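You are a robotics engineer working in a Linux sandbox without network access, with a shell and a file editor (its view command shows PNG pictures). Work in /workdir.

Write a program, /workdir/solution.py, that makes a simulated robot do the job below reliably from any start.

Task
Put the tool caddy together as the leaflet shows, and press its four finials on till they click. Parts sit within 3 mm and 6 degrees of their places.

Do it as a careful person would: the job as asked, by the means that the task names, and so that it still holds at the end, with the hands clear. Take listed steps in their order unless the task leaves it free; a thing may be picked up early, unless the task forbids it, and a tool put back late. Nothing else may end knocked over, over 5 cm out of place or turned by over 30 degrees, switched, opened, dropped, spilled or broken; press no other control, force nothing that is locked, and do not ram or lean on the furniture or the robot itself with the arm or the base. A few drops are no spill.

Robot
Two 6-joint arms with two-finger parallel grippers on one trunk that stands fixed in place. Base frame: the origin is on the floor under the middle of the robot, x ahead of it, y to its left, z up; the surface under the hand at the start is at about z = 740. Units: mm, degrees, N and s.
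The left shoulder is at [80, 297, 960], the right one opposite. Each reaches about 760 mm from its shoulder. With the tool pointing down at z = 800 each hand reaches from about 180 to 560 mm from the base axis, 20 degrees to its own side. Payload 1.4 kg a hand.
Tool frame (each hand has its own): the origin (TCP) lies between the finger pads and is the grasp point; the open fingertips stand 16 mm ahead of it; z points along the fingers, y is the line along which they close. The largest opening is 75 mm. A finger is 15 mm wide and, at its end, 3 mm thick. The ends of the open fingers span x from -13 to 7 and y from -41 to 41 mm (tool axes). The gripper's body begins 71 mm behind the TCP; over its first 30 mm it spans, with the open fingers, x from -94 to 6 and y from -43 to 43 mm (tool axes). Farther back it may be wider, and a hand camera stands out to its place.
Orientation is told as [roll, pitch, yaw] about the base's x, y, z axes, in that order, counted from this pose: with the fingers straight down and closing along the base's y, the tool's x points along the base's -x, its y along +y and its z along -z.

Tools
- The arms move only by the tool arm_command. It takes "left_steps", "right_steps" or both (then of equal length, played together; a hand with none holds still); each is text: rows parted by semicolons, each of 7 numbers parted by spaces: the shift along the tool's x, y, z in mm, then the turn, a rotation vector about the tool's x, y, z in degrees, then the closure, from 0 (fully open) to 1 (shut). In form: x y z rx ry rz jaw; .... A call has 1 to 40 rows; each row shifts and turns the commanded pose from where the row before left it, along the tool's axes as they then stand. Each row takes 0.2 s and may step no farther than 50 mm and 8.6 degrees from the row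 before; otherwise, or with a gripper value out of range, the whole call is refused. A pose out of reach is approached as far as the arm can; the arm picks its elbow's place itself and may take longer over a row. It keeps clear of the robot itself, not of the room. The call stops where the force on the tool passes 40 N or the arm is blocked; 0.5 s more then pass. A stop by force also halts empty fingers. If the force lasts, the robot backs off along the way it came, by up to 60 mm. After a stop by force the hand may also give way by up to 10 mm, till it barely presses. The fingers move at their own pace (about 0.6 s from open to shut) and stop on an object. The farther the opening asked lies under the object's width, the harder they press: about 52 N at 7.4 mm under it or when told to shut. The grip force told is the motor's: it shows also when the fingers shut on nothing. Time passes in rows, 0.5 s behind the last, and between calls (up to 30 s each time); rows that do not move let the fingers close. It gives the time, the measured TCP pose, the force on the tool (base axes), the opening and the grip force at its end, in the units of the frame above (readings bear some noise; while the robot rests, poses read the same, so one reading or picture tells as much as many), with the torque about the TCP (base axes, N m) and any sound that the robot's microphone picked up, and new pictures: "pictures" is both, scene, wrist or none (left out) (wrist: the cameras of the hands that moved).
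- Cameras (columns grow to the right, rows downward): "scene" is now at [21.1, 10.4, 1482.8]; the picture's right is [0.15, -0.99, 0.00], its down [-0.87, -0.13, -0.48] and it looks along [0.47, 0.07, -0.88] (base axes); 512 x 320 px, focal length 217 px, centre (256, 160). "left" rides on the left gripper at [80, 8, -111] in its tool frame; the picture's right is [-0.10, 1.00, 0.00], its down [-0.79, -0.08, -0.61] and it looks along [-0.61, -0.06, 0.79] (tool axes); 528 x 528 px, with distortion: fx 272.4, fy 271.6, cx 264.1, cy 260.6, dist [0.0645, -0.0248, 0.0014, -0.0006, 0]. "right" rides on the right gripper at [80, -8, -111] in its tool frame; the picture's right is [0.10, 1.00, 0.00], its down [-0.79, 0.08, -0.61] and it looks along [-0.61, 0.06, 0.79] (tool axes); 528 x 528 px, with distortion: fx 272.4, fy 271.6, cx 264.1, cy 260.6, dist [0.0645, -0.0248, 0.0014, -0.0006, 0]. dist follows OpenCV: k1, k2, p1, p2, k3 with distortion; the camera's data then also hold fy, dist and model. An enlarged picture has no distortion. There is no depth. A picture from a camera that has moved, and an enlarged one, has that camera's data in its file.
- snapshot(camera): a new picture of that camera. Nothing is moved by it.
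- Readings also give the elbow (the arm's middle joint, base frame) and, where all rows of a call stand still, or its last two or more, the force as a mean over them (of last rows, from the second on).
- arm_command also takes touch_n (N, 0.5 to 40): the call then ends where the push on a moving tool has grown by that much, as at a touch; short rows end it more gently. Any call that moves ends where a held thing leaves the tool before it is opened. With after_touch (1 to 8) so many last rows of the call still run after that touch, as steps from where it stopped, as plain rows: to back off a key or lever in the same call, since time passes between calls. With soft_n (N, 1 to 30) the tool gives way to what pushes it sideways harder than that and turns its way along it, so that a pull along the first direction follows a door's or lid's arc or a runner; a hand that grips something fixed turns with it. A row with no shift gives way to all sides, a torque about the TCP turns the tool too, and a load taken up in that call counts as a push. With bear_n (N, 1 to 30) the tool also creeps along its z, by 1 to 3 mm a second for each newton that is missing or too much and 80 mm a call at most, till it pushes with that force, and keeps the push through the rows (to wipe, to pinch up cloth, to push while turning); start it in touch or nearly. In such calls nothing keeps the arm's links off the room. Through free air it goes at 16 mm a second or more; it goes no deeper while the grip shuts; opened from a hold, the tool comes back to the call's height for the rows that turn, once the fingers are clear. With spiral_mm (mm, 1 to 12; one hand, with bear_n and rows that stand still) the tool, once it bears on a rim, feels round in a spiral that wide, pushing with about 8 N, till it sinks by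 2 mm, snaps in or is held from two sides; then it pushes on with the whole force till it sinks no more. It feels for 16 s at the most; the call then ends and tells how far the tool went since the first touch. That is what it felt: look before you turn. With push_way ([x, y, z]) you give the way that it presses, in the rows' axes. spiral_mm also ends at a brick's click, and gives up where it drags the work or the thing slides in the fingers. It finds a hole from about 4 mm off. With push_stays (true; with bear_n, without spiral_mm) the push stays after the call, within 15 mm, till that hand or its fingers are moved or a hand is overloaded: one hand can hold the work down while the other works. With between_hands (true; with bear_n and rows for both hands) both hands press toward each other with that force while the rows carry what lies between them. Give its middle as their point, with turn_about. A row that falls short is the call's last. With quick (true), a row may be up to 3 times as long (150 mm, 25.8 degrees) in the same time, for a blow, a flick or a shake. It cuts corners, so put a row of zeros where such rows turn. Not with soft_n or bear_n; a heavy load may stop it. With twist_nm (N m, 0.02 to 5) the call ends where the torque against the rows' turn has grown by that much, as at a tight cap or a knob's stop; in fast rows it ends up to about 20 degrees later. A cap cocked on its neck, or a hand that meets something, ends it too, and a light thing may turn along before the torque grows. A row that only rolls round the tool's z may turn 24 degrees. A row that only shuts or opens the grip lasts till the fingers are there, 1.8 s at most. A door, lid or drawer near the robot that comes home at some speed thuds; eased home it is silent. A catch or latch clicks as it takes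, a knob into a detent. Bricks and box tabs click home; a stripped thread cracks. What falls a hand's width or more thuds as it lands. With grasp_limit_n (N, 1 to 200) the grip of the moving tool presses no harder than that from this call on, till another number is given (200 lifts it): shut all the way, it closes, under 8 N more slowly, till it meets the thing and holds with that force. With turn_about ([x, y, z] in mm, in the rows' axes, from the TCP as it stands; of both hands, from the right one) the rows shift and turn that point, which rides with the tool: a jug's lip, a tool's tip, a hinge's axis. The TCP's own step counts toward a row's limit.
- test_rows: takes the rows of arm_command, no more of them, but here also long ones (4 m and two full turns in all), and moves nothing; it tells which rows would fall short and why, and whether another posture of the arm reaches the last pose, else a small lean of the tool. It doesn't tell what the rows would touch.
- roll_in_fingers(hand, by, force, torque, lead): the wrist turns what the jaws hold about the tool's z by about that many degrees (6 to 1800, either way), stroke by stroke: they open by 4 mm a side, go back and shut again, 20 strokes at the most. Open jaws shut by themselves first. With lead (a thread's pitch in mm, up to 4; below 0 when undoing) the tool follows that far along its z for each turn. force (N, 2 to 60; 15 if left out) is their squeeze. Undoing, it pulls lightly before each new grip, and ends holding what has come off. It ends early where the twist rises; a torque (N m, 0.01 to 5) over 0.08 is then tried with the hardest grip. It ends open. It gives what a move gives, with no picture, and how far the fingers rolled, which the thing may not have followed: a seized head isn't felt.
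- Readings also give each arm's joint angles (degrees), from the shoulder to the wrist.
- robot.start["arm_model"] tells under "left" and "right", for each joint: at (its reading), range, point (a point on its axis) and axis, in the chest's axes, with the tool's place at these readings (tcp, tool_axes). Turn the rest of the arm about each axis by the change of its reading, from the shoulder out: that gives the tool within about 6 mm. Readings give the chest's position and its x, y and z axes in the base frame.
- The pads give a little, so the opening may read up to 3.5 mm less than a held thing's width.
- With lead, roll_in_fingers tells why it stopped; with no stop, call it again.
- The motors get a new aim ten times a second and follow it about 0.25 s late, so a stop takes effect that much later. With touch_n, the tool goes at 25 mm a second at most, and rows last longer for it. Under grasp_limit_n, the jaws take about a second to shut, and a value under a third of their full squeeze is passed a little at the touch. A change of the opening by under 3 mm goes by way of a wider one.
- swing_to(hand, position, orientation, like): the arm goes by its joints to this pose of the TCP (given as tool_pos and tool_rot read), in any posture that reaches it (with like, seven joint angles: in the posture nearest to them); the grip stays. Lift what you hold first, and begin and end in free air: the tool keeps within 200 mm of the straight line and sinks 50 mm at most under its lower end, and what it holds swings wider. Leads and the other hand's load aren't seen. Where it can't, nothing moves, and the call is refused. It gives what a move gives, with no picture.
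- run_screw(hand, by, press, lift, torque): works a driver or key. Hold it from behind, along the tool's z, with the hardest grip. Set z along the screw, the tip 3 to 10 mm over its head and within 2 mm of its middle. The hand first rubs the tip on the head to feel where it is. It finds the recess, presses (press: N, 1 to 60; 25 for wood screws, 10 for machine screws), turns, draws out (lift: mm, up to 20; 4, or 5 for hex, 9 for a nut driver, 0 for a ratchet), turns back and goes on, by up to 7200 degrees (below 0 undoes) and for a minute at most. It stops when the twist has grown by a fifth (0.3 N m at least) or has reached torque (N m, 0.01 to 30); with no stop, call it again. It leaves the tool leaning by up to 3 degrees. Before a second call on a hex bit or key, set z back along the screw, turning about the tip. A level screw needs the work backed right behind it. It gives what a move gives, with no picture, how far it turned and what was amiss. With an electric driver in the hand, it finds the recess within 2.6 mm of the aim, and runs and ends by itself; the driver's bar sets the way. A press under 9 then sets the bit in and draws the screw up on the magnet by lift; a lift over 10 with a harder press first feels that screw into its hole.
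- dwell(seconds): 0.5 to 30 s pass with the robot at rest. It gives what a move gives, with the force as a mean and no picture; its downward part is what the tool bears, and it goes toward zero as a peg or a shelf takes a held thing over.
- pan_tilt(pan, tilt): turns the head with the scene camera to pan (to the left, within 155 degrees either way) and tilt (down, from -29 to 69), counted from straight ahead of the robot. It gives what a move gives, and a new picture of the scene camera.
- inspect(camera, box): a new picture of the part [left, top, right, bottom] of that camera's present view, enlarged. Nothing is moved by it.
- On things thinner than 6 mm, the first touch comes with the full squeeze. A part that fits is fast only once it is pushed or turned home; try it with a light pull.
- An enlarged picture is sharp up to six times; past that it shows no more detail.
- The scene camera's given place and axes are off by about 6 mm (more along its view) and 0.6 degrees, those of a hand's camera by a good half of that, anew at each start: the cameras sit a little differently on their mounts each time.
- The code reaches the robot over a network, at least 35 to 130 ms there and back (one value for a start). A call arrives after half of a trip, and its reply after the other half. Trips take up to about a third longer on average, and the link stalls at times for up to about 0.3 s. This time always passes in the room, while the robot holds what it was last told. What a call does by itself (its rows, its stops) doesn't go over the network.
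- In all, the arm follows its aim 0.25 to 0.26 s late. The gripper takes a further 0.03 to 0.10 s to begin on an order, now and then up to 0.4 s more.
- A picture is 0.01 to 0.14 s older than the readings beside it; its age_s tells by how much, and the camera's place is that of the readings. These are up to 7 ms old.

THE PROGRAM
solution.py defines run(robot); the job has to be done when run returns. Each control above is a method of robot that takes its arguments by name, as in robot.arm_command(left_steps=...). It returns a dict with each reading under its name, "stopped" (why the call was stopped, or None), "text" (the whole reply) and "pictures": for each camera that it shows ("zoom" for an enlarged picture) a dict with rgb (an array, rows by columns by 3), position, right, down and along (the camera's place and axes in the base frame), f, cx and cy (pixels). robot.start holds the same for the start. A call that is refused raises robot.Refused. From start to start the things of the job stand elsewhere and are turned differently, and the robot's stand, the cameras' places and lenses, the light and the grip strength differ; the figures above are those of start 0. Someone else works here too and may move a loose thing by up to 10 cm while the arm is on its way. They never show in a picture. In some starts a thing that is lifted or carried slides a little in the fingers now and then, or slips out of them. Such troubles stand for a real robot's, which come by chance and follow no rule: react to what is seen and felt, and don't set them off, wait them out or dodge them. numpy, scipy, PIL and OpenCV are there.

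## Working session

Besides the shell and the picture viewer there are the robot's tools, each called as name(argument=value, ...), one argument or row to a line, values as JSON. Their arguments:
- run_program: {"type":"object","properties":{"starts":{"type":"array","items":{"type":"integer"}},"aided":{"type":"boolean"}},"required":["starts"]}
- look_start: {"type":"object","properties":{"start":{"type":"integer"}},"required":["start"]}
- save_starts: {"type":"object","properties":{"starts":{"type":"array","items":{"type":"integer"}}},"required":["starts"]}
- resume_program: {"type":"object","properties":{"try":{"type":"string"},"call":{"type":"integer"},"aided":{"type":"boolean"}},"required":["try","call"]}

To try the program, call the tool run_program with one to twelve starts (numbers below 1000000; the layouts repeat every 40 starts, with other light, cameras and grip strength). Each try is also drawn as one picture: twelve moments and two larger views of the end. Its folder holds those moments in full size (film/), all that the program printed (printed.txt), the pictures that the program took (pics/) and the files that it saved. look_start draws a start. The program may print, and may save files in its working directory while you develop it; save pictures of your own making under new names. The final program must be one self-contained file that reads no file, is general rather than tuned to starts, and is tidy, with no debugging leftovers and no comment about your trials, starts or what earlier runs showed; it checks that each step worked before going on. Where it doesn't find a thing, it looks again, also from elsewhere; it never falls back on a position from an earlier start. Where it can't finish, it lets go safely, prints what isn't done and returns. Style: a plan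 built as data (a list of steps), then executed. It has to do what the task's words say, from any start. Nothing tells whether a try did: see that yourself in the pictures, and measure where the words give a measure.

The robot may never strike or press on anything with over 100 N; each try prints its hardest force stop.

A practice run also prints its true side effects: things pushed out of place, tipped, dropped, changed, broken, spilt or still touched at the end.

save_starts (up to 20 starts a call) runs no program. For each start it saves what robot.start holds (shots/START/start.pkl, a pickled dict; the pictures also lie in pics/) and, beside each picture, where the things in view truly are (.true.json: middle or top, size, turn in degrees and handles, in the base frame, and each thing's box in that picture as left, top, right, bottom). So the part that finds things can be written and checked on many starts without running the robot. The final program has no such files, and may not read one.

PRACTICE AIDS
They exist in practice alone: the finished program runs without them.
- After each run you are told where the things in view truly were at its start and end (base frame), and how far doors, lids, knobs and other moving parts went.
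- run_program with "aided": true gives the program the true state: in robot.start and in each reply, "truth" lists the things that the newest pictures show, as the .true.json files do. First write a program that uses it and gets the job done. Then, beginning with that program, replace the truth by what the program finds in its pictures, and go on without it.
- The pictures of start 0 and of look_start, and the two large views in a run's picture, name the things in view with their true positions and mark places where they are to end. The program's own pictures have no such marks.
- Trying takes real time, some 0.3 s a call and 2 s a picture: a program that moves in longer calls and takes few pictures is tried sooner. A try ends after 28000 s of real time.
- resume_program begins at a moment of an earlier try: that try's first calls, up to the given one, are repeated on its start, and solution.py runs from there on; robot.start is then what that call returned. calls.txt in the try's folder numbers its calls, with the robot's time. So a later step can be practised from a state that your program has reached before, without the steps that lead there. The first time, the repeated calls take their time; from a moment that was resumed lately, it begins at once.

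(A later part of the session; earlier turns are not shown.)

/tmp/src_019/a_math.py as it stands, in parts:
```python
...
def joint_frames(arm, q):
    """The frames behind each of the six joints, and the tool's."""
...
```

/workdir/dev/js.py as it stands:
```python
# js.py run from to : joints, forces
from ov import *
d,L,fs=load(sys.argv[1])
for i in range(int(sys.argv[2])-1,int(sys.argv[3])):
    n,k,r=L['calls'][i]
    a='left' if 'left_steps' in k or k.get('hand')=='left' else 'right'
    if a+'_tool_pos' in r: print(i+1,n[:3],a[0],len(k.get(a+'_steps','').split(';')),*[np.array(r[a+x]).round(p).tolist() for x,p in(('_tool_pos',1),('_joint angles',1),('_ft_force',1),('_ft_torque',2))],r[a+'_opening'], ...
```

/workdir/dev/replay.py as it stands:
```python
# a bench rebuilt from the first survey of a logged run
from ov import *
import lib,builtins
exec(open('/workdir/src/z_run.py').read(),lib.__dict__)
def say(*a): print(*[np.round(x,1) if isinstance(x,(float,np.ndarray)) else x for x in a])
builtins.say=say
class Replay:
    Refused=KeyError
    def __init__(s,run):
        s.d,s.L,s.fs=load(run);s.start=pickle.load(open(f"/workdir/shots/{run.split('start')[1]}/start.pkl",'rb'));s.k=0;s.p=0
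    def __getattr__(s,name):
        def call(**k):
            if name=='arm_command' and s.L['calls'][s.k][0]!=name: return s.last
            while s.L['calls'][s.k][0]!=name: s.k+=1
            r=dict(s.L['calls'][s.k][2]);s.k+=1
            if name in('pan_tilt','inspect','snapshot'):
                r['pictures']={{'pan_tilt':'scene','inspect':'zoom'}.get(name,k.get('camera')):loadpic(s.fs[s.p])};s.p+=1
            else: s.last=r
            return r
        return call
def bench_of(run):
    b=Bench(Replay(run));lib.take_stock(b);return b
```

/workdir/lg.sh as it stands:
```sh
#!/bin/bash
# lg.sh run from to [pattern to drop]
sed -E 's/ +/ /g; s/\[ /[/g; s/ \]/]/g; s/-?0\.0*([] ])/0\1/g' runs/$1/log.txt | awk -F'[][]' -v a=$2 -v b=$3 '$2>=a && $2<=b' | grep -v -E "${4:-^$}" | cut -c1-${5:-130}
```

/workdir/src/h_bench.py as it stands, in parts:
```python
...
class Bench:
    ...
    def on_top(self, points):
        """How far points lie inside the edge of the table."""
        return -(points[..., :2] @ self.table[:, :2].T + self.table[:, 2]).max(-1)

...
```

run_program(
  starts=[0,2,3,6,8,15,18,19],
)

```text
start 0: the program ran to its end; ended at 1137 s after 589 calls; force stops 0; side effects: none; picture: runs/020_start0/film.png
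truly, at the start (base frame, mm): caddy base middle [406.0, 79.0, 748.0], turned -66.0 degrees; grooved post middle [449.0, -109.0, 793.0], turned -102.0 degrees; grooved post middle [437.0, -165.0, 793.0], turned 168.0 degrees; grooved post middle [424.0, -222.0, 793.0], turned -12.0 degrees; grooved post middle [412.0, -279.0, 793.0], turned -102.0 degrees; cross divider middle [285.0, 377.0, 777.0], turned -101.0 degrees; short panel middle [367.0, 361.0, 781.0], turned -101.0 degrees; long panel middle [450.0, 346.0, 781.0], turned -101.0 degrees; cross divider middle [326.0, 369.0, 777.0], turned -101.0 degrees; short panel middle [409.0, 354.0, 781.0], turned -101.0 degrees; long panel middle [491.0, 338.0, 781.0], turned -101.0 degrees; handle board middle [533.0, 331.0, 807.0], turned -101.0 degrees; turned finial middle [561.0, 34.0, 753.0], turned -20.0 degrees; turned finial middle [245.0, 214.0, 753.0], turned -156.0 degrees; turned finial middle [251.0, -160.0, 753.0], turned 30.0 degrees; turned finial middle [249.0, -79.0, 753.0], turned -6.0 degrees
truly, at the end (base frame, mm): caddy base middle [407.0, 79.0, 748.0], turned -66.0 degrees; grooved post middle [421.0, 177.0, 789.0], turned -156.0 degrees; grooved post middle [393.0, -19.0, 789.0], turned 24.0 degrees; grooved post middle [324.0, 133.0, 789.0], turned -66.0 degrees; cross divider middle [395.0, 103.0, 780.0], turned -156.0 degrees; short panel middle [441.0, 3.0, 791.0], turned -156.0 degrees; long panel middle [455.0, 102.0, 791.0], turned 115.0 degrees; cross divider middle [419.0, 53.0, 780.0], turned -156.0 degrees; short panel middle [372.0, 155.0, 791.0], turned -155.0 degrees; long panel middle [358.0, 57.0, 791.0], turned 115.0 degrees; handle board middle [407.0, 78.0, 817.0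], turned 115.0 degrees; turned finial middle [324.0, 133.0, 839.0], turned 105.0 degrees; turned finial middle [489.0, 25.0, 839.0], turned -88.0 degrees; turned finial middle [421.0, 177.0, 839.0], turned 94.0 degrees; turned finial middle [393.0, -19.0, 839.0], turned -29.0 degrees; panel rack middle [409.0, 354.0, 750.0], turned -101.0 degrees
Trouble: the finial is not where it was.
The caddy is put together.
real 2210 s, calls 589

start 2: the program ran to its end; ended at 217 s after 119 calls; force stops 0; side effects: none; picture: runs/020_start2/film.png
truly, at the start (base frame, mm): caddy base middle [432.0, 107.0, 748.0], turned 14.0 degrees; grooved post middle [580.0, -40.0, 793.0], turned -107.0 degrees; grooved post middle [563.0, -96.0, 793.0], turned 163.0 degrees; grooved post middle [547.0, -151.0, 793.0], turned -17.0 degrees; cross divider middle [343.0, 411.0, 777.0], turned -104.0 degrees; short panel middle [425.0, 391.0, 781.0], turned -104.0 degrees; long panel middle [506.0, 371.0, 781.0], turned -104.0 degrees; cross divider middle [384.0, 401.0, 777.0], turned -104.0 degrees; short panel middle [465.0, 381.0, 781.0], turned -104.0 degrees; long panel middle [547.0, 361.0, 781.0], turned -104.0 degrees; handle board middle [588.0, 351.0, 807.0], turned -104.0 degrees; turned finial middle [403.0, -122.0, 753.0], turned -119.0 degrees; turned finial middle [663.0, -145.0, 753.0], turned -147.0 degrees; turned finial middle [537.0, -322.0, 753.0], turned -159.0 degrees; panel rack middle [465.0, 381.0, 750.0], turned -104.0 degrees; post rack middle [555.0, -124.0, 750.0], turned -107.0 degrees
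truly, at the end (base frame, mm): caddy base middle [432.0, 107.0, 748.0], turned 14.0 degrees; grooved post middle [490.0, -23.0, 793.0], turned -115.0 degrees; grooved post middle [466.0, -76.0, 793.0], turned 155.0 degrees; grooved post middle [365.0, 36.0, 789.0], turned 14.0 degrees; grooved post middle [419.0, -180.0, 793.0], turned -114.0 degrees; cross divider middle [343.0, 411.0, 777.0], turned -104.0 degrees; short panel middle [425.0, 391.0, 781.0], turned -104.0 degrees; long panel middle [506.0, 371.0, 781.0], turned -104.0 degrees; cross divider middle [384.0, 401.0, 777.0], turned -104.0 degrees; short panel middle [465.0, 381.0, 781.0], turned -104.0 degrees; long panel middle [547.0, 361.0, 781.0], turned -104.0 degrees; handle board middle [588.0, 351.0, 807.0], turned -104.0 degrees; turned finial middle [349.0, -74.0, 753.0], turned -84.0 degrees; turned finial middle [663.0, -145.0, 753.0], turned -147.0 degrees; turned finial middle [537.0, -322.0, 753.0], turned -159.0 degrees; turned finial middle [687.0, -234.0, 753.0], turned -156.0 degrees
Trouble: the right arm was stopped (stopped in row 28 (right hand): the arm was blocked (hand on something outside); the commanded pose is now the measured one).
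Trouble: the right arm was stopped (stopped in row 22 (right hand): the arm was blocked (forearm on something outside); the commanded pose is now the measured one).
Trouble: the right arm was stopped (stopped in row 20 (right hand): the arm was blocked (forearm on something outside); the commanded pose is now the measured one).
Trouble: the right arm was stopped (stopped in row 21 (right hand): the arm was blocked (forearm on something outside); the commanded pose is now the measured one).
ENOUGH
real 360 s, calls 119

start 3: the program ran to its end; ended at 1841 s after 997 calls; force stops 0; side effects: none; picture: runs/020_start3/film.png
truly, at the start (base frame, mm): caddy base middle [520.0, 26.0, 748.0], turned 34.0 degrees; grooved post middle [595.0, -219.0, 793.0], turned -108.0 degrees; grooved post middle [576.0, -274.0, 793.0], turned 162.0 degrees; grooved post middle [540.0, -384.0, 793.0], turned -108.0 degrees; cross divider middle [489.0, 234.0, 777.0], turned -84.0 degrees; short panel middle [572.0, 243.0, 781.0], turned -84.0 degrees; long panel middle [656.0, 252.0, 781.0], turned -84.0 degrees; cross divider middle [531.0, 238.0, 777.0], turned -84.0 degrees; short panel middle [614.0, 248.0, 781.0], turned -84.0 degrees; long panel middle [698.0, 257.0, 781.0], turned -84.0 degrees; handle board middle [739.0, 262.0, 807.0], turned -84.0 degrees; turned finial middle [456.0, -185.0, 753.0], turned 145.0 degrees; turned finial middle [518.0, -460.0, 753.0], turned 86.0 degrees; turned finial middle [389.0, -134.0, 753.0], turned 75.0 degrees; turned finial middle [459.0, -454.0, 753.0], turned -146.0 degrees; post rack middle [567.0, -302.0, 750.0], turned -108.0 degrees
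truly, at the end (base frame, mm): caddy base middle [389.0, -5.0, 748.0], turned 98.0 degrees; grooved post middle [347.0, -94.0, 789.0], turned 7.0 degrees; grooved post middle [431.0, 84.0, 789.0], turned -172.0 degrees; grooved post middle [453.0, -80.0, 789.0], turned 98.0 degrees; grooved post middle [325.0, 70.0, 789.0], turned -82.0 degrees; cross divider middle [393.0, -33.0, 780.0], turned 7.0 degrees; short panel middle [399.0, -88.0, 791.0], turned 7.0 degrees; long panel middle [442.0, 1.0, 791.0], turned -82.0 degrees; cross divider middle [385.0, 23.0, 780.0], turned 8.0 degrees; short panel middle [377.0, 77.0, 791.0], turned 7.0 degrees; long panel middle [336.0, -13.0, 791.0], turned -82.0 degrees; handle board middle [388.0, -6.0, 817.0], turned -82.0 degrees; turned finial middle [347.0, -94.0, 839.0], turned -179.0 degrees; turned finial middle [431.0, 84.0, 839.0], turned 120.0 degrees; turned finial middle [453.0, -80.0, 839.0], turned 121.0 degrees; turned finial middle [325.0, 70.0, 839.0], turned -78.0 degrees
Trouble: the base is not where it was.
Trouble: the fingers did not get round the panel rack.
Trouble: the fingers did not get round the panel rack.
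Trouble: the fingers did not get round the panel rack.
ENOUGH
real 3991 s, calls 997

start 6: the program ran to its end; ended at 1135 s after 603 calls; force stops 0; side effects: none; picture: runs/020_start6/film.png
truly, at the start (base frame, mm): caddy base middle [459.0, 191.0, 748.0], turned -172.0 degrees; grooved post middle [536.0, -88.0, 793.0], turned -115.0 degrees; grooved post middle [511.0, -140.0, 793.0], turned 155.0 degrees; grooved post middle [487.0, -193.0, 793.0], turned -25.0 degrees; grooved post middle [462.0, -246.0, 793.0], turned -115.0 degrees; cross divider middle [252.0, 369.0, 777.0], turned -81.0 degrees; short panel middle [335.0, 383.0, 781.0], turned -81.0 degrees; long panel middle [418.0, 396.0, 781.0], turned -81.0 degrees; cross divider middle [293.0, 376.0, 777.0], turned -81.0 degrees; short panel middle [376.0, 390.0, 781.0], turned -81.0 degrees; long panel middle [459.0, 403.0, 781.0], turned -81.0 degrees; handle board middle [500.0, 410.0, 807.0], turned -81.0 degrees; turned finial middle [333.0, -171.0, 753.0], turned -38.0 degrees; turned finial middle [509.0, -9.0, 753.0], turned 58.0 degrees; turned finial middle [230.0, 200.0, 753.0], turned 169.0 degrees; turned finial middle [376.0, -250.0, 753.0], turned -97.0 degrees
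truly, at the end (base frame, mm): caddy base middle [343.0, 106.0, 748.0], turned 158.0 degrees; grooved post middle [285.0, 186.0, 789.0], turned -111.0 degrees; grooved post middle [440.0, 125.0, 789.0], turned 158.0 degrees; grooved post middle [401.0, 27.0, 789.0], turned 68.0 degrees; grooved post middle [246.0, 87.0, 789.0], turned -22.0 degrees; cross divider middle [369.0, 97.0, 780.0], turned -112.0 degrees; short panel middle [265.0, 136.0, 791.0], turned -112.0 degrees; long panel middle [323.0, 58.0, 791.0], turned 159.0 degrees; cross divider middle [317.0, 117.0, 780.0], turned 68.0 degrees; short panel middle [420.0, 76.0, 791.0], turned 68.0 degrees; long panel middle [363.0, 156.0, 791.0], turned 158.0 degrees; handle board middle [343.0, 107.0, 817.0], turned 158.0 degrees; turned finial middle [440.0, 125.0, 839.0], turned 46.0 degrees; turned finial middle [246.0, 87.0, 839.0], turned 158.0 degrees; turned finial middle [285.0, 186.0, 839.0], turned 87.0 degrees; turned finial middle [401.0, 27.0, 839.0], turned -29.0 degrees
The caddy is put together.
real 2283 s, calls 603

start 8: the program ran to its end; ended at 1298 s after 682 calls; force stops 0; side effects: cd side1 on the floor; picture: runs/020_start8/film.png
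truly, at the start (base frame, mm): caddy base middle [539.0, 99.0, 748.0], turned 84.0 degrees; grooved post middle [556.0, -126.0, 793.0], turned -89.0 degrees; grooved post middle [558.0, -184.0, 793.0], turned -179.0 degrees; grooved post middle [559.0, -242.0, 793.0], turned 1.0 degrees; grooved post middle [561.0, -300.0, 793.0], turned -89.0 degrees; cross divider middle [361.0, 382.0, 777.0], turned -101.0 degrees; short panel middle [443.0, 366.0, 781.0], turned -101.0 degrees; long panel middle [526.0, 351.0, 781.0], turned -101.0 degrees; cross divider middle [402.0, 374.0, 777.0], turned -101.0 degrees; short panel middle [484.0, 359.0, 781.0], turned -101.0 degrees; long panel middle [567.0, 343.0, 781.0], turned -101.0 degrees; handle board middle [608.0, 335.0, 807.0], turned -101.0 degrees; turned finial middle [323.0, -155.0, 753.0], turned 94.0 degrees; turned finial middle [377.0, -52.0, 753.0], turned 101.0 degrees; turned finial middle [645.0, -59.0, 753.0], turned -173.0 degrees; turned finial middle [417.0, -122.0, 753.0], turned 157.0 degrees
truly, at the end (base frame, mm): caddy base middle [398.0, -3.0, 748.0], turned 81.0 degrees; grooved post middle [332.0, -77.0, 789.0], turned -10.0 degrees; grooved post middle [464.0, 70.0, 789.0], turned 170.0 degrees; grooved post middle [437.0, -94.0, 789.0], turned 81.0 degrees; grooved post middle [406.0, -156.0, 756.0], turned 148.0 degrees; cross divider middle [394.0, -31.0, 780.0], turned 171.0 degrees; short panel middle [385.0, -86.0, 791.0], turned 171.0 degrees; long panel middle [450.0, -13.0, 791.0], turned 81.0 degrees; cross divider middle [401.0, 24.0, 780.0], turned 171.0 degrees; short panel middle [417.0, 78.0, 803.0], turned -24.0 degrees; long panel middle [136.0, -324.0, 3.0],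 turned 93.0 degrees; handle board middle [399.0, -4.0, 817.0], turned -98.0 degrees; turned finial middle [464.0, 70.0, 839.0], turned -168.0 degrees; turned finial middle [332.0, -77.0, 839.0], turned 76.0 degrees; turned finial middle [645.0, -59.0, 753.0], turned -173.0 degrees; turned finial middle [380.0, -198.0, 756.0], turned 148.0 degrees
Trouble: the long panel is not seen in the fingers.
Trouble: the base is not where it was.
Trouble: the finial is not where it was.
Trouble: the finial is not where it was.
ENOUGH
real 2584 s, calls 682

start 15: the program ran to its end; ended at 1158 s after 637 calls; force stops 0; side effects: none; picture: runs/020_start15/film.png
truly, at the start (base frame, mm): caddy base middle [496.0, 114.0, 748.0], turned -163.0 degrees; grooved post middle [494.0, -162.0, 793.0], turned -88.0 degrees; grooved post middle [496.0, -220.0, 793.0], turned -178.0 degrees; grooved post middle [498.0, -278.0, 793.0], turned 2.0 degrees; grooved post middle [500.0, -336.0, 793.0], turned -88.0 degrees; cross divider middle [355.0, 308.0, 777.0], turned -84.0 degrees; short panel middle [439.0, 316.0, 781.0], turned -84.0 degrees; long panel middle [522.0, 325.0, 781.0], turned -84.0 degrees; cross divider middle [397.0, 312.0, 777.0], turned -84.0 degrees; short panel middle [480.0, 321.0, 781.0], turned -84.0 degrees; long panel middle [564.0, 329.0, 781.0], turned -84.0 degrees; handle board middle [606.0, 333.0, 807.0], turned -84.0 degrees; turned finial middle [596.0, -136.0, 753.0], turned -122.0 degrees; turned finial middle [556.0, -53.0, 753.0], turned 10.0 degrees; turned finial middle [591.0, -382.0, 753.0], turned 163.0 degrees; turned finial middle [432.0, -198.0, 753.0], turned -124.0 degrees
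truly, at the end (base frame, mm): caddy base middle [372.0, 24.0, 748.0], turned -162.0 degrees; grooved post middle [277.0, 49.0, 789.0], turned -72.0 degrees; grooved post middle [435.0, 100.0, 789.0], turned -162.0 degrees; grooved post middle [467.0, -2.0, 789.0], turned 107.0 degrees; grooved post middle [309.0, -52.0, 789.0], turned 17.0 degrees; cross divider middle [399.0, 32.0, 780.0], turned -72.0 degrees; short panel middle [451.0, 50.0, 791.0], turned -72.0 degrees; long panel middle [388.0, -27.0, 791.0], turned 17.0 degrees; cross divider middle [345.0, 16.0, 780.0], turned -72.0 degrees; short panel middle [293.0, -1.0, 791.0], turned -72.0 degrees; long panel middle [355.0, 75.0, 791.0], turned 18.0 degrees; handle board middle [372.0, 24.0, 817.0], turned 16.0 degrees; turned finial middle [467.0, -2.0, 839.0], turned -78.0 degrees; turned finial middle [435.0, 100.0, 839.0], turned 53.0 degrees; turned finial middle [309.0, -52.0, 839.0], turned -122.0 degrees; turned finial middle [277.0, 49.0, 839.0], turned 27.0 degrees
The caddy is put together.
real 2264 s, calls 637

start 18: the program ran to its end; ended at 1199 s after 593 calls; force stops 0; side effects: none; picture: runs/020_start18/film.png
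truly, at the start (base frame, mm): caddy base middle [363.0, 55.0, 748.0], turned 145.0 degrees; grooved post middle [271.0, -196.0, 793.0], turned -61.0 degrees; grooved post middle [299.0, -247.0, 793.0], turned -151.0 degrees; grooved post middle [327.0, -298.0, 793.0], turned 29.0 degrees; grooved post middle [355.0, -349.0, 793.0], turned -61.0 degrees; cross divider middle [297.0, 327.0, 777.0], turned -99.0 degrees; short panel middle [381.0, 314.0, 781.0], turned -99.0 degrees; long panel middle [464.0, 302.0, 781.0], turned -99.0 degrees; cross divider middle [339.0, 321.0, 777.0], turned -99.0 degrees; short panel middle [422.0, 308.0, 781.0], turned -99.0 degrees; long panel middle [505.0, 295.0, 781.0], turned -99.0 degrees; handle board middle [547.0, 289.0, 807.0], turned -99.0 degrees; turned finial middle [203.0, -126.0, 753.0], turned -92.0 degrees; turned finial middle [360.0, -127.0, 753.0], turned 8.0 degrees; turned finial middle [520.0, -263.0, 753.0], turned 62.0 degrees; post rack middle [313.0, -272.0, 750.0], turned -61.0 degrees
truly, at the end (base frame, mm): caddy base middle [363.0, 55.0, 748.0], turned 145.0 degrees; grooved post middle [264.0, 60.0, 789.0], turned -35.0 degrees; grooved post middle [462.0, 50.0, 789.0], turned 145.0 degrees; grooved post middle [400.0, -37.0, 789.0], turned 54.0 degrees; cross divider middle [341.0, 71.0, 780.0], turned 55.0 degrees; short panel middle [431.0, 7.0, 791.0], turned 55.0 degrees; long panel middle [333.0, 12.0, 791.0], turned 145.0 degrees; cross divider middle [386.0, 39.0, 780.0], turned 55.0 degrees; short panel middle [295.0, 104.0, 791.0], turned 55.0 degrees; handle board middle [363.0, 55.0, 817.0], turned 145.0 degrees; turned finial middle [203.0, -126.0, 753.0], turned -92.0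 degrees; turned finial middle [170.0, 50.0, 753.0], turned 95.0 degrees; turned finial middle [264.0, 60.0, 839.0], turned 166.0 degrees; post rack middle [315.0, -272.0, 750.0], turned -63.0 degrees
Trouble: a finial or its seat is out of reach.
Trouble: the fingers did not get round the finial.
Trouble: the fingers did not get round the finial.
Trouble: the fingers did not get round the finial.
ENOUGH
real 2198 s, calls 593

start 19: the program ran to its end; ended at 1302 s after 631 calls; force stops 0; side effects: none; picture: runs/020_start19/film.png
truly, at the start (base frame, mm): caddy base middle [281.0, 77.0, 748.0], turned -64.0 degrees; grooved post middle [382.0, -124.0, 793.0], turned -77.0 degrees; grooved post middle [395.0, -181.0, 793.0], turned -167.0 degrees; grooved post middle [407.0, -237.0, 793.0], turned 13.0 degrees; grooved post middle [420.0, -294.0, 793.0], turned -77.0 degrees; cross divider middle [176.0, 304.0, 777.0], turned -77.0 degrees; short panel middle [258.0, 323.0, 781.0], turned -77.0 degrees; long panel middle [340.0, 341.0, 781.0], turned -77.0 degrees; cross divider middle [217.0, 313.0, 777.0], turned -77.0 degrees; short panel middle [299.0, 332.0, 781.0], turned -77.0 degrees; long panel middle [381.0, 351.0, 781.0], turned -77.0 degrees; handle board middle [422.0, 360.0, 807.0], turned -77.0 degrees; turned finial middle [501.0, -172.0, 753.0], turned 179.0 degrees; turned finial middle [247.0, -231.0, 753.0], turned -179.0 degrees; turned finial middle [296.0, -134.0, 753.0], turned -149.0 degrees; turned finial middle [343.0, -387.0, 753.0], turned 17.0 degrees
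truly, at the end (base frame, mm): caddy base middle [420.0, -103.0, 748.0], turned -79.0 degrees; grooved post middle [457.0, -11.0, 789.0], turned -169.0 degrees; grooved post middle [435.0, 55.0, 752.0], turned 119.0 degrees; grooved post middle [487.0, -175.0, 789.0], turned 101.0 degrees; grooved post middle [383.0, -194.0, 789.0], turned 10.0 degrees; cross divider middle [425.0, -130.0, 780.0], turned 11.0 degrees; short panel middle [390.0, -24.0, 791.0], turned 12.0 degrees; long panel middle [286.0, -33.0, 751.0], turned -65.0 degrees; cross divider middle [414.0, -76.0, 780.0], turned 11.0 degrees; short panel middle [434.0, -184.0, 791.0], turned 11.0 degrees; long panel middle [472.0, -92.0, 791.0], turned -79.0 degrees; handle board middle [419.0, -103.0, 817.0], turned -78.0 degrees; turned finial middle [487.0, -175.0, 839.0], turned -129.0 degrees; turned finial middle [411.0, 99.0, 753.0], turned 30.0 degrees; turned finial middle [457.0, -11.0, 839.0], turned -104.0 degrees; turned finial middle [383.0, -194.0, 839.0], turned 149.0 degrees
Trouble: the base is not where it was.
Trouble: the finial is not where it was.
Trouble: the finial is not where it was.
Trouble: the finial is not where it was.
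ENOUGH
real 2614 s, calls 631
```

```bash
cd /workdir && ./lg.sh 020_start2 60 119 'obs[0-9]|File|\^|^ |settled|haul|push ' 170 | tail -32; cd dev; python js.py 020_start2 92 104 | cut -c1-220
```

```text
[91] STOPPED stopped in row 28 (right hand): the arm was blocked (hand on something outside); the commanded pose is now the measured one
[91] TROUBLE the right arm was stopped (stopped in row 28 (right hand): the arm was blocked (hand on something outside); the commanded pose is now the measured one)
[100] base [435.19 108.45 756.] 15.01
[100] panel rack [465.5 383.37 760] -103.26
[100] post rack [460.5 -101.57 760] -113.82
[100] finial [526.6 -325.5 740] 0.0
[100] finial [352.04 -76.66 740] 74.82
[100] finial [689.74 -227.82 740] 0.0
[100] finial [665.03 -140.49 740] 0.0
[100] JOB post 11.04 left [495.63 -21.98 760] [0 -1. 60] lean 30 [83. 53. 0]
[101] STOPPED stopped in row 22 (right hand): the arm was blocked (forearm on something outside); the commanded pose is now the measured one
[101] TROUBLE the right arm was stopped (stopped in row 22 (right hand): the arm was blocked (forearm on something outside); the commanded pose is now the measured one)
[109] base [435.09 108.42 756.] 15.03
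[109] panel rack [465.34 383.36 760] -103.24
[109] post rack [460.43 -101.57 760] -113.81
[109] finial [526.6 -325.5 740] 0.0
[109] finial [352.01 -76.66 740] 74.82
[109] finial [689.74 -227.82 740] 0.0
[109] finial [665.03 -140.49 740] 0.0
[109] JOB post 11.04 left [495.55 -21.97 760] [0 -1. 60] lean 30 [83. 53. 0]
[110] STOPPED stopped in row 20 (right hand): the arm was blocked (forearm on something outside); the commanded pose is now the measured one
[110] TROUBLE the right arm was stopped (stopped in row 20 (right hand): the arm was blocked (forearm on something outside); the commanded pose is now the measured one)
[118] base [435.03 108.45 756.] 15.03
[118] panel rack [465.22 383.38 760] -103.23
[118] post rack [460.41 -101.53 760] -113.8
[118] finial [526.6 -325.5 740] 0.0
[118] finial [351.98 -76.66 740] 74.82
[118] finial [689.74 -227.82 740] 0.0
[118] finial [665.03 -140.49 740] 0.0
[118] JOB post 11.04 left [495.52 -21.93 760] [0 -1. 60] lean 30 [83. 53. 0]
[119] STOPPED stopped in row 21 (right hand): the arm was blocked (forearm on something outside); the commanded pose is now the measured one
[119] TROUBLE the right arm was stopped (stopped in row 21 (right hand): the arm was blocked (forearm on something outside); the commanded pose is now the measured one)
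92 arm l 25 [223.6, 404.5, 999.8] [-32.1, -6.7, 0.0, 106.5, 80.9, 90.9, 1.5] [-5.1, -1.0, -3.8] [-0.03, -0.05, -0.09] 75.1 
93 arm r 26 [222.8, -392.3, 1006.4] [-28.8, -6.8, 0.0, 105.4, 83.6, 92.5, 6.0] [3.1, -1.2, 1.4] [0.02, -0.06, 0.09] 75.1 
101 arm r 30 [280.7, -357.9, 1001.0] [-30.9, -5.8, 0.0, 107.2, 84.0, 53.5, -84.7] [-0.4, 1.0, 0.2] [0.09, -0.03, 0.08] 75.1 
102 arm r 23 [226.8, -393.1, 1003.7] [-29.5, -6.3, 0.0, 105.4, 82.7, 90.9, 4.8] [-0.1, 1.3, -3.8] [-0.03, 0.11, 0.26] 75.2 
```

View /workdir/runs/020_start2/film.png

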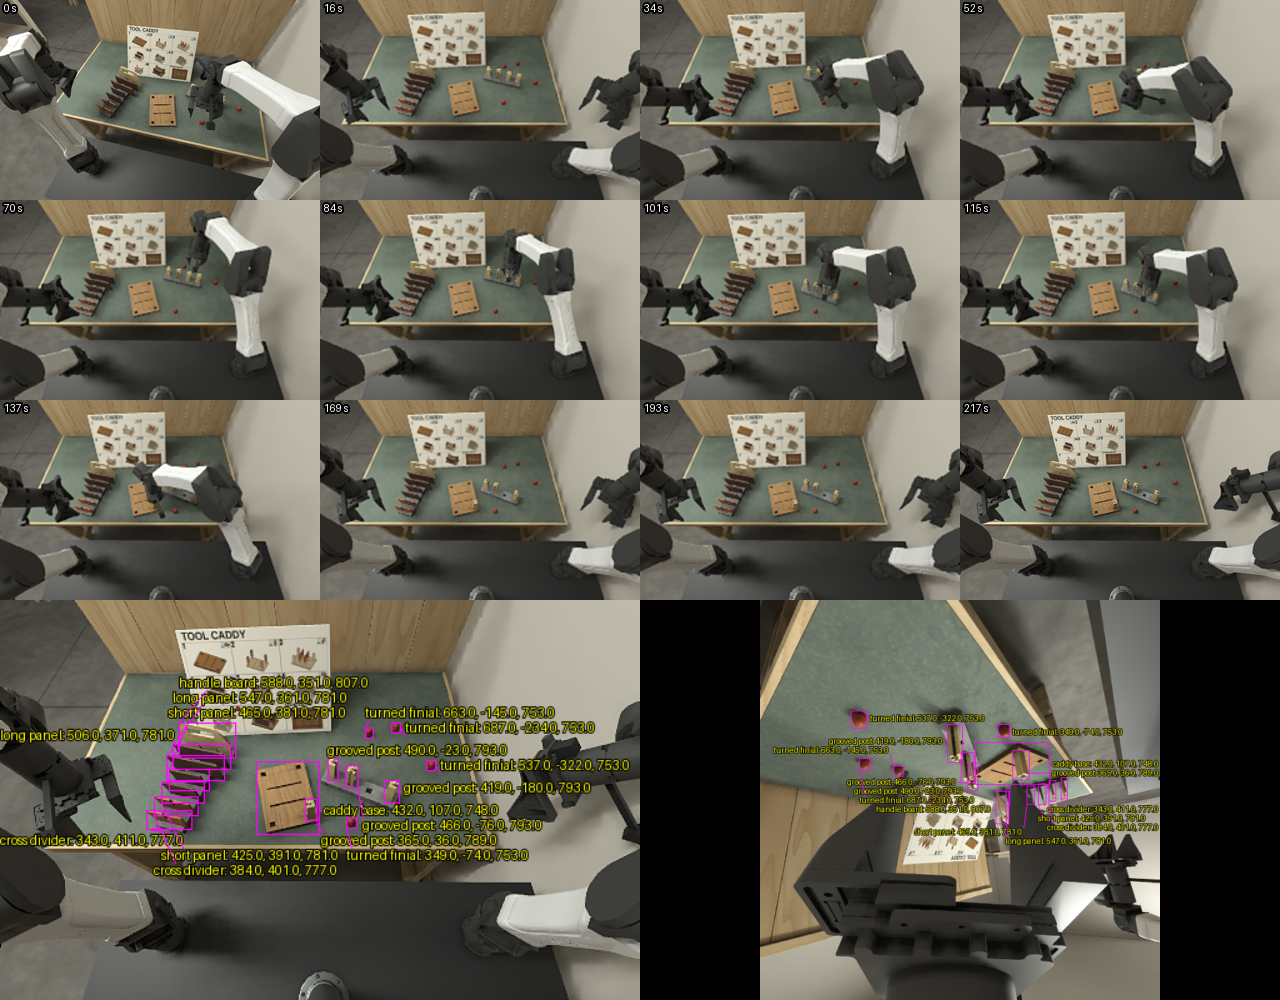

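```bash
cd /workdir/dev && cat > t19.py <<'E'
from replay import *
builtins.say=lambda *a:None
import lib;lib.say=builtins.say
for s in (0,2,3,6,8,15,18,19):
    b=bench_of(f'020_start{s}');ys=np.arange(-700,700,5.)
    out=[]
    for x in (330,450,600):
        d=b.on_top(np.c_[np.full(len(ys),x),ys]);out.append((int(ys[d>0].min()),int(ys[d>0].max())))
    xs=np.arange(100,900,5.);d=b.on_top(np.c_[xs,0*xs])
    print(s,out,xs[d>0].min(),xs[d>0].max())
for q in ([-30.9,-5.8,107.2,84.0,53.5,-84.7],[-29.5,-6.3,105.4,82.7,90.9,4.8]):
    print([f[:3,3].round().tolist() for f in joint_frames('right',np.array(q))])
E
python t19.py; python js.py 020_start2 91 91; python js.py 020_start2 110 110; cd ..; python - <<'E'
import cv2,numpy as np
I=[cv2.imread(f'shots/{s}/pics/000_scene.png') for s in (2,3,4,8,9,12,13,16,17)]
cv2.imwrite('pics/m.png',cv2.resize(np.vstack([np.hstack(I[k:k+3]) for k in (0,3,6)]),None,fx=.75,fy=.75,interpolation=cv2.INTER_AREA))
E
```

```text
0 [(-495, 645), (-495, 645), (-495, 645)] 195.0 860.0
2 [(-435, 625), (-435, 645), (-435, 645)] 290.0 895.0
3 [(-630, 550), (-630, 555), (-630, 555)] 300.0 895.0
6 [(-490, 645), (-490, 645), (-495, 645)] 200.0 875.0
8 [(-530, 630), (-530, 630), (-530, 630)] 285.0 895.0
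15 [(-535, 645), (-535, 645), (-535, 645)] 240.0 895.0
18 [(-540, 640), (-540, 640), (-540, 640)] 185.0 815.0
19 [(-480, 645), (-480, 645), (-480, 645)] 185.0 800.0
[[60.0, -300.0, 960.0], [77.0, -310.0, 960.0], [54.0, -297.0, 1223.0], [271.0, -426.0, 1233.0], [265.0, -422.0, 1159.0], [265.0, -422.0, 1159.0], [281.0, -358.0, 1001.0]]
[[60.0, -300.0, 960.0], [77.0, -310.0, 960.0], [52.0, -296.0, 1222.0], [271.0, -419.0, 1243.0], [269.0, -418.0, 1169.0], [269.0, -418.0, 1169.0], [227.0, -393.0, 1004.0]]
91 arm r 35 [314.2, -344.8, 984.0] [-27.8, 2.2, 0.0, 105.2, 82.6, 47.9, -94.2] [-1.7, 0.6, -0.2] [0.05, 0.01, 0.02] 75.1 
110 arm r 29 [275.8, -370.0, 997.8] [-30.6, -6.0, 0.0, 106.9, 81.9, 58.9, -75.2] [-1.2, 2.9, 0.3] [0.02, -0.06, 0.03] 75.1 
```

View /workdir/pics/m.png

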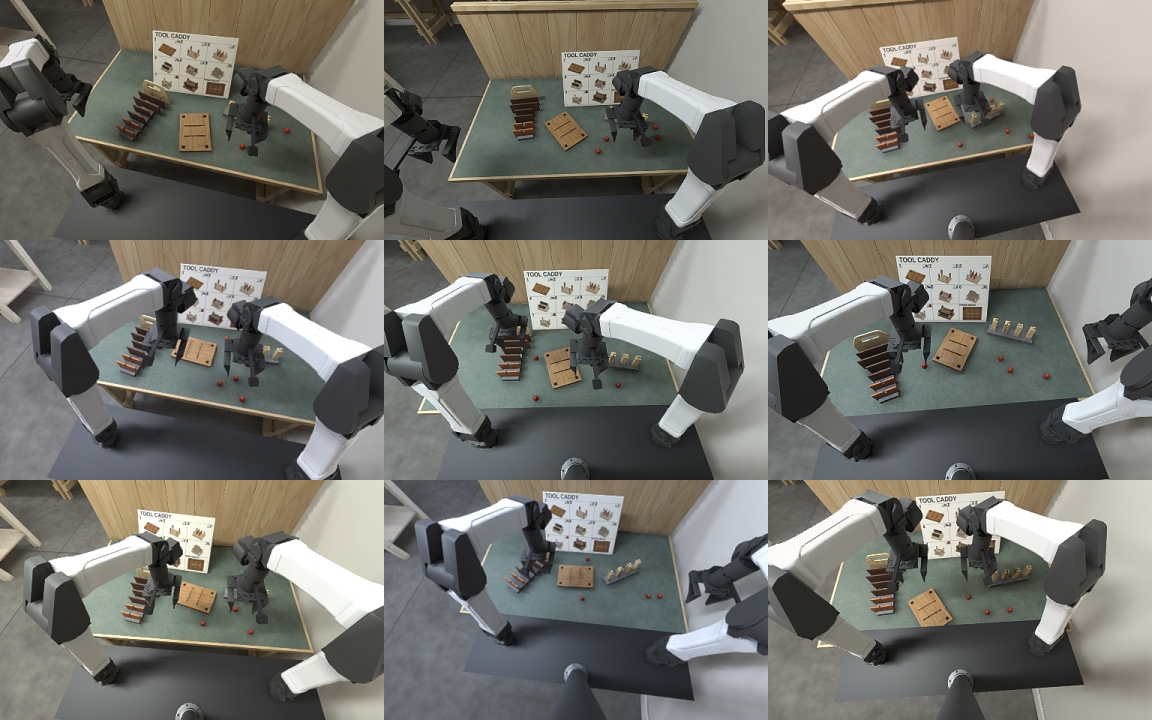

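```bash
cd /workdir && grep -n -E 'TROUBLE|JOB|MISS|SLIDE|slid ' runs/020_start8/log.txt | sed -E 's/ +/ /g' | cut -c1-140 | sed -n '8,16p'; N=$(grep 'TROUBLE' runs/020_start8/log.txt | head -1 | awk -F'[][]' '{print $2}'); ./lg.sh 020_start8 $((N-22)) $((N+22)) 'File|\^|^ |settled|haul|push |finial' 150 | tail -52
```

```text
200:[243] JOB divider 12.63 left [346.24 387.22 746. ] [14. 0. 44.] lean 12.0 [-28. 0. -7.]
228:[272] JOB long panel 11.47 left [511.47 356.71 746. ] [-10. 0. 52.] lean 12.0 [ 0. -53. 0.]
263:[304] MISS long panel
270:[312] TROUBLE the long panel is not seen in the fingers
281:[325] JOB long panel 11.45 left [222.62 384.96 946.52] [-10. 0. 52.] lean 12.0 [ 0. -53. 0.]
301:[339] MISS long panel
327:[367] JOB long panel 2.87 left [553.65 349.33 746. ] [-10. 0. 64.] lean 12.0 [ 0. 53. 0.]
367:[408] JOB short panel 12.4 left [472.48 364.6 746. ] [ 0. 0. 52.] lean 12.0 [83. 0. 0.]
405:[444] JOB short panel 11.63 left [430.47 372.61 746. ] [-10. 0. 52.] lean 12.0 [-83. 0. 0.]
[293] obs127 l base s=0.72 [-1.1 -1.9 2.2] [-0.6 0.1 0.1] 1.3s
[294] obs128 r base s=0.79 [-0.1 -0.7 0] [0 0 -0.2] 0.5s
[294] obs129 l+r long panel s=0.67 [0 0 0] [0 -0.1 0] 0.3s
[294] obs130 l+r long panel s=0.67 [-0.2 0.1 0.6] [0 0.3 0] 0.9s
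[294] obs131 l+r post s=0.80 [0 0 0] [0 0 0] 0.4s
[294] obs132 l+r post s=0.80 [0 0 0] [0 0 -0.1] 0.3s
[294] feet 2 [-2.53 -1.67 83.49 -2.53 -1.98 82.99] held [0.68 -0.15 -5.03 0.11 -0.35 0.04]
[297] lower 71.0 [0.02 -0.6 71.23 0.02 -0.69 70.79]
[298] lower 58.0 [1.3 -0.03 61.68 1.3 -0.47 62.37]
[299] lower 45.0 [0.87 1.57 50.82 0.87 1.36 51.26]
[300] lower 32.0 [4.35 2.18 38.1 4.32 1.68 40.73]
[301] lower 19.0 [2.83 2.6 25.03 2.82 2.15 26.6]
[302] lower 6.0 [3.45 3.52 24.3 3.44 3.15 26.15]
[303] pushed [5.22 2.55 24.47 5.2 1.85 26.59] 5.2
[304] eased [5.86 2.91 26.86 5.84 2.07 29.26]
[304] MISS long panel
[311] obs133 l base s=0.60 [-1.9 -1.3 1.] [-0.4 0.2 0] 2.2s
[312] obs134 r base s=0.77 [-0.4 -0.2 0] [0 0 -0.1] 0.6s
[312] obs135 l+r long panel s=0.15 [0 0 0] [0 0 0] 0.5s
[312] obs136 l+r long panel s=0.23 [0 0 0] [0 0 0] 1.1s
[312] TROUBLE the long panel is not seen in the fingers
[323] obs137 h base s=0.78 [0.4 0.8 -0.2] [0 0 -0.1] 0.6s
[324] obs138 h panel rack s=0.75 [-1.8 0.7 0] [0 0 -0.1] 0.4s
[325] obs139 h post rack s=0.72 [0.4 -0.4 -0.2] [0 0 1.4] 0.3s
[325] base [381.64 15.49 756.] 83.86
[325] panel rack [470.96 364.11 760] -100.06
[325] post rack [549.47 -207.91 760] -86.62
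[325] JOB long panel 11.45 left [222.62 384.96 946.52] [-10 0 52.] lean 12.0 [0 -53. 0]
[328] obs140 l base s=0.73 [-3.7 -0.6 0.1] [-0.1 0.3 -0.3] 0.9s
[329] obs141 r base s=0.80 [-1.4 3.7 -2.2] [0.6 0.1 -0.2] 0.6s
[330] obs142 r base s=0.80 [0.2 -0.1 0.1] [0.1 0.1 0.1] 0.5s
[330] obs143 l+r long panel s=0.12 [0 0 0] [0 0 0] 0.2s
[330] obs144 l+r long panel s=0.32 [-15.6 -0.3 -1.1] [-0.1 10.3 0.5] 0.6s
[330] obs145 l+r post s=0.88 [0 0 0] [0 0 -0.1] 0.2s
[330] obs146 l+r post s=0.90 [-0.1 0 0] [0 0 0.1] 0.3s
[330] feet 2 [-17.56 -2.37 140.11 -20.08 -0.06 112.49] held [-5.06 -0.42 -5.75 -0.05 9.94 0.47]
```

```bash
cd /workdir && ./lg.sh 020_start8 272 293 'File|\^|^ |haul|push |finial' 150 | tail -22; cat dev/cr.py; cd dev; python js.py 020_start8 296 306 | cut -c1-200
```

```text
[272] obs114 r base s=0.74 [0.1 0.1 0] [0 0 0.1] 0.5s
[272] obs115 l+r divider s=0.66 [0.6 -0.3 0.1] [0.2 0 0] 0.2s
[272] slack [0.54 -0.32 0.08 0.15 0.04 -0.03]
[272] JOB long panel 11.47 left [511.47 356.71 746.] [-10 0 52.] lean 12.0 [0 -53. 0]
[274] obs116 l panel rack s=0.58 [-4.1 -0.3 0.6] [-0.1 0 0.6] 1.1s
[274] obs117 l long panel s=0.72 [0 0 0] [-0.1 0 0] 0.2s
[277] obs118 l panel rack s=0.57 [2.5 -0.4 -1.6] [-0.2 -0.1 -0.3] 1.0s
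[277] obs119 l long panel s=0.76 [0 0 0] [0 0 0] 0.2s
[277] pre-grasp [-1.54 1.01 1.93]
[278] down [-2.2 2.26 -1.] [-0.25 0.02 -0.47]
[280] opening 5.2
[285] obs120 l base s=0.77 [-5. -1.3 0.2] [-0.3 0.4 -0.3] 1.0s
[286] obs121 r base s=0.81 [-0.3 0.1 -0.1] [0 0 0] 0.5s
[287] obs122 r base s=0.83 [0.3 -0.1 -0.2] [0 0 0] 0.4s
[287] obs123 l+r long panel s=0.75 [1. 0 -5.2] [0.1 -0.2 0.1] 0.5s
[287] obs124 l+r long panel s=0.76 [1. 0 -5.2] [0.1 -0.2 0.1] 0.5s
[287] obs125 l+r post s=0.87 [0 0 0] [0 0 -0.1] 0.3s
[287] obs126 l+r post s=0.88 [-0.1 0.1 0] [0 0 0] 0.2s
[287] feet 2 [-9. -2.65 119.85 -9.02 -0.57 119.25] held [0.72 -0.11 -5.05 0.09 -0.22 0.07]
[289] settled (0, 0) [-0.2 1.78 85.13 -0.2 2.13 84.87]
[291] settled [-0.84 -0.93 86.11 -0.84 -1.01 85.39]
[293] obs127 l base s=0.72 [-1.1 -1.9 2.2] [-0.6 0.1 0.1] 1.3s
# cr.py run half scale obs... : crops round the observed thing, with edge match colours
from ov import *
d,L,fs=load(sys.argv[1]);ims=[];H=int(sys.argv[2]);sc=float(sys.argv[3])
for a in sys.argv[4:]:
    k,j=(a.split(':')+['0'])[:2];v,th,oth,o=sight(d,L,fs,int(k),int(j))
    u=v.pixels(carry(th[0][1],th[0][0].corners));c=np.clip(((u.min(0)+u.max(0))/2).astype(int),H,v.size-H)
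    im=cv2.resize(np.clip(v.rgb,0,255).astype(np.uint8),None,fx=sc,fy=sc,interpolation=cv2.INTER_CUBIC);p,n=edge_samples(v,th,oth)
    if len(p):
      off,cl=edge_offsets(v,p,n,2)
      for u,x,b in zip(v.pixels(p),off,cl):
        g=b*np.exp(-.5*(x/.7)**2);cv2.circle(im,tuple(int(round((x+.5)*sc-.5)) for x in u),1,(int(255*(1-g)),int(255*g),255*(1-g)),-1)
    im=im[int((c[1]-H)*sc):int((c[1]+H)*sc),int((c[0]-H)*sc):int((c[0]+H)*sc)].copy();cv2.putText(im,f"{a} {o['score']:.2f}",(3,14),0,.5,(255,255,0),1);ims.append(im)
save(ims,max(1,int(1300/(2*H*sc))))
296 arm l 8 [442.7, 0.4, 912.6] [38.4, 47.3, 0.0, 52.2, 70.1, 78.4, -57.5] [7.0, -4.6, 0.1] [-0.01, 0.06, -0.11] 5.2 
297 arm l 10 [442.3, 0.6, 893.2] [38.4, 47.1, 0.0, 57.0, 65.7, 78.4, -57.6] [9.3, -6.7, 1.1] [-0.01, 0.08, 0.02] 5.2 
298 arm l 8 [442.5, -0.3, 884.2] [38.4, 46.9, 0.0, 59.5, 63.1, 78.2, -57.7] [1.2, -2.7, 6.1] [0.39, 0.03, 0.13] 5.2 
299 arm l 7 [443.9, -0.2, 873.2] [38.4, 47.1, 0.0, 61.8, 60.4, 78.5, -57.6] [0.7, -2.2, 6.7] [0.33, 0.07, 0.1] 5.2 
300 arm l 8 [444.0, -2.9, 861.6] [38.5, 47.2, 0.0, 64.3, 57.1, 77.9, -57.6] [-0.1, -2.0, 5.9] [0.39, 0.04, 0.11] 5.2 
301 arm l 8 [444.4, -1.9, 847.8] [38.5, 47.9, 0.0, 66.2, 54.6, 78.4, -57.6] [-5.7, 2.9, 5.2] [0.31, 0.05, 0.04] 5.2 
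302 arm l 8 [445.2, -2.5, 847.2] [38.5, 48.0, 0.0, 66.2, 54.4, 78.4, -57.6] [0.9, -2.2, 11.3] [0.28, 0.21, 0.03] 5.2 
303 arm l 6 [444.0, -4.0, 847.5] [38.7, 47.9, 0.0, 66.1, 54.4, 78.2, -57.5] [3.8, -4.1, 10.5] [0.18, 0.09, 0.05] 5.2 
304 arm l 3 [444.0, -4.5, 850.0] [38.7, 47.7, 0.0, 66.1, 54.6, 78.2, -57.5] [-5.1, 3.1, -1.1] [0.17, -0.08, 0.03] 5.2 
305 arm l 14 [445.6, -2.4, 912.1] [38.5, 46.6, 0.0, 53.7, 68.0, 78.4, -57.7] [-6.1, 4.4, -1.5] [-0.09, 0.01, 0.04] 5.2 
306 arm l 3 [442.3, 2.1, 915.4] [38.1, 47.4, 0.0, 51.5, 71.3, 77.8, -58.1] [-8.8, 5.5, -2.5] [0.05, -0.05, 0.1] 5.2 
```

```bash
cd /workdir && ./lg.sh 020_start8 294 296 'obs' 150; ./lg.sh 020_start8 331 408 'File|\^|^ |haul|push |obs.* (base|post|panel rack) |settled' 130 | tail -42
```

```text
[294] feet 2 [-2.53 -1.67 83.49 -2.53 -1.98 82.99] held [0.68 -0.15 -5.03 0.11 -0.35 0.04]
[296] settled [0.39 -0.3 90.2 0.39 -0.09 90.23]
[337] feet 2 [-10.8 2.62 118.52 -18.76 2.35 69.65] held [0.79 -0.18 -0.44 -0.17 28.27 0.1]
[338] lower 71.0 [-0.89 -1.69 73.34 -0.89 -1.38 72.21]
[339] lower 58.0 [1.06 -1.39 67.61 1.06 -1.33 68.16]
[339] MISS long panel
[349] obs155 l+r long panel s=0.76 [-1.5 0 -0.4] [0 1.7 0] 0.4s
[349] obs156 l+r long panel s=0.77 [-1.6 0.1 -0.2] [0.1 2. 0] 0.7s
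[349] feet 2 [-3.08 1.47 90.49 -3.16 2.34 85.42] held [0.81 -0.21 -0.72 -0.12 29.97 0.1]
[352] lower 71.0 [0.34 -0.51 71.72 0.34 -0.22 71.39]
[353] lower 58.0 [-1.71 -0.2 57.48 -1.71 0.19 56.87]
[354] lower 45.0 [0.59 -0.52 44.6 0.59 -1. 44.31]
[355] lower 32.0 [-1.26 -0.4 31.47 -1.26 0.09 31.16]
[356] lower 19.0 [1.22 -0.99 20.37 1.22 -1.02 20.33]
[357] lower 6.0 [-1.18 -0.06 7.02 -1.18 0.47 6.45]
[358] lower -7.0 [1.64 -0.49 -0.65 1.63 -0.82 -0.63]
[359] pushed [0.01 -1.78 -1.25 0.01 -1.83 -2.09] 5.2
[360] eased [1.51 -0.87 0.81 1.51 -0.91 1.11]
[367] obs161 l+r long panel s=0.63 [-0.1 0.3 0] [-0.3 -0.2 0.1] 0.3s
[367] slack [-0.08 0.32 -0.04 -0.27 -0.17 0.05]
[367] JOB long panel 2.87 left [553.65 349.33 746.] [-10 0 64.] lean 12.0 [0 53. 0]
[370] obs163 l long panel s=0.71 [0 -0.1 0] [-0.2 0 -0.1] 0.2s
[373] obs165 l long panel s=0.79 [0 0.1 0] [0.1 0 0] 0.2s
[373] pre-grasp [-0.36 1.33 2.15]
[374] down [-2.01 -1.09 -0.68] [0.13 -0.17 -0.33]
[376] opening 5.0
[383] obs169 l+r long panel s=0.74 [0.7 0.5 1.1] [0.2 -0.2 0.2] 0.5s
[383] obs170 l+r long panel s=0.74 [0.6 0.4 1.6] [0.2 0.2 0.3] 0.7s
[383] feet 2 [-2.47 -0.69 122.79 -2.49 1.33 123.08] held [0.5 0.14 1.06 0.26 -0.21 0.23]
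[390] obs175 l+r long panel s=0.63 [-0.1 -0.3 0.2] [-0.2 0.3 -0.1] 0.6s
[390] obs176 l+r long panel s=0.68 [-0.1 -0.7 0.3] [-0.5 0.3 -0.1] 1.3s
[390] feet 2 [-1.66 -0.57 86.95 -1.66 -0.69 85.79] held [0.79 0.02 1.37 -0.2 0.14 0.12]
[393] lower 71.0 [1.54 0.92 71.38 1.54 0.52 71.44]
[394] lower 58.0 [-0.71 0.8 58.85 -0.71 1.4 58.94]
[395] lower 45.0 [1.21 -0.27 45.01 1.21 -0.42 45.12]
[396] lower 32.0 [-0.37 0.68 32.21 -0.37 1.14 32.64]
[397] lower 19.0 [1.48 0.09 20.47 1.48 -0.35 20.39]
[398] lower 6.0 [-0.06 0.46 6.86 -0.06 0.24 7.39]
[399] lower -7.0 [1.43 -0.71 0.98 1.43 -0.91 0.96]
[400] pushed [1.41 -0.9 0.2 1.41 -1.14 0.75] 5.0
[401] eased [1.18 0.6 1.65 1.18 0.48 2.21]
[408] obs181 l+r long panel s=0.66 [0 0 0.1] [-0.2 -0.2 0.3] 0.3s
[408] slack [-0.05 -0.02 0.07 -0.18 -0.21 0.31]
[408] JOB short panel 12.4 left [472.48 364.6 746.] [0 0 52.] lean 12.0 [83. 0 0]
```

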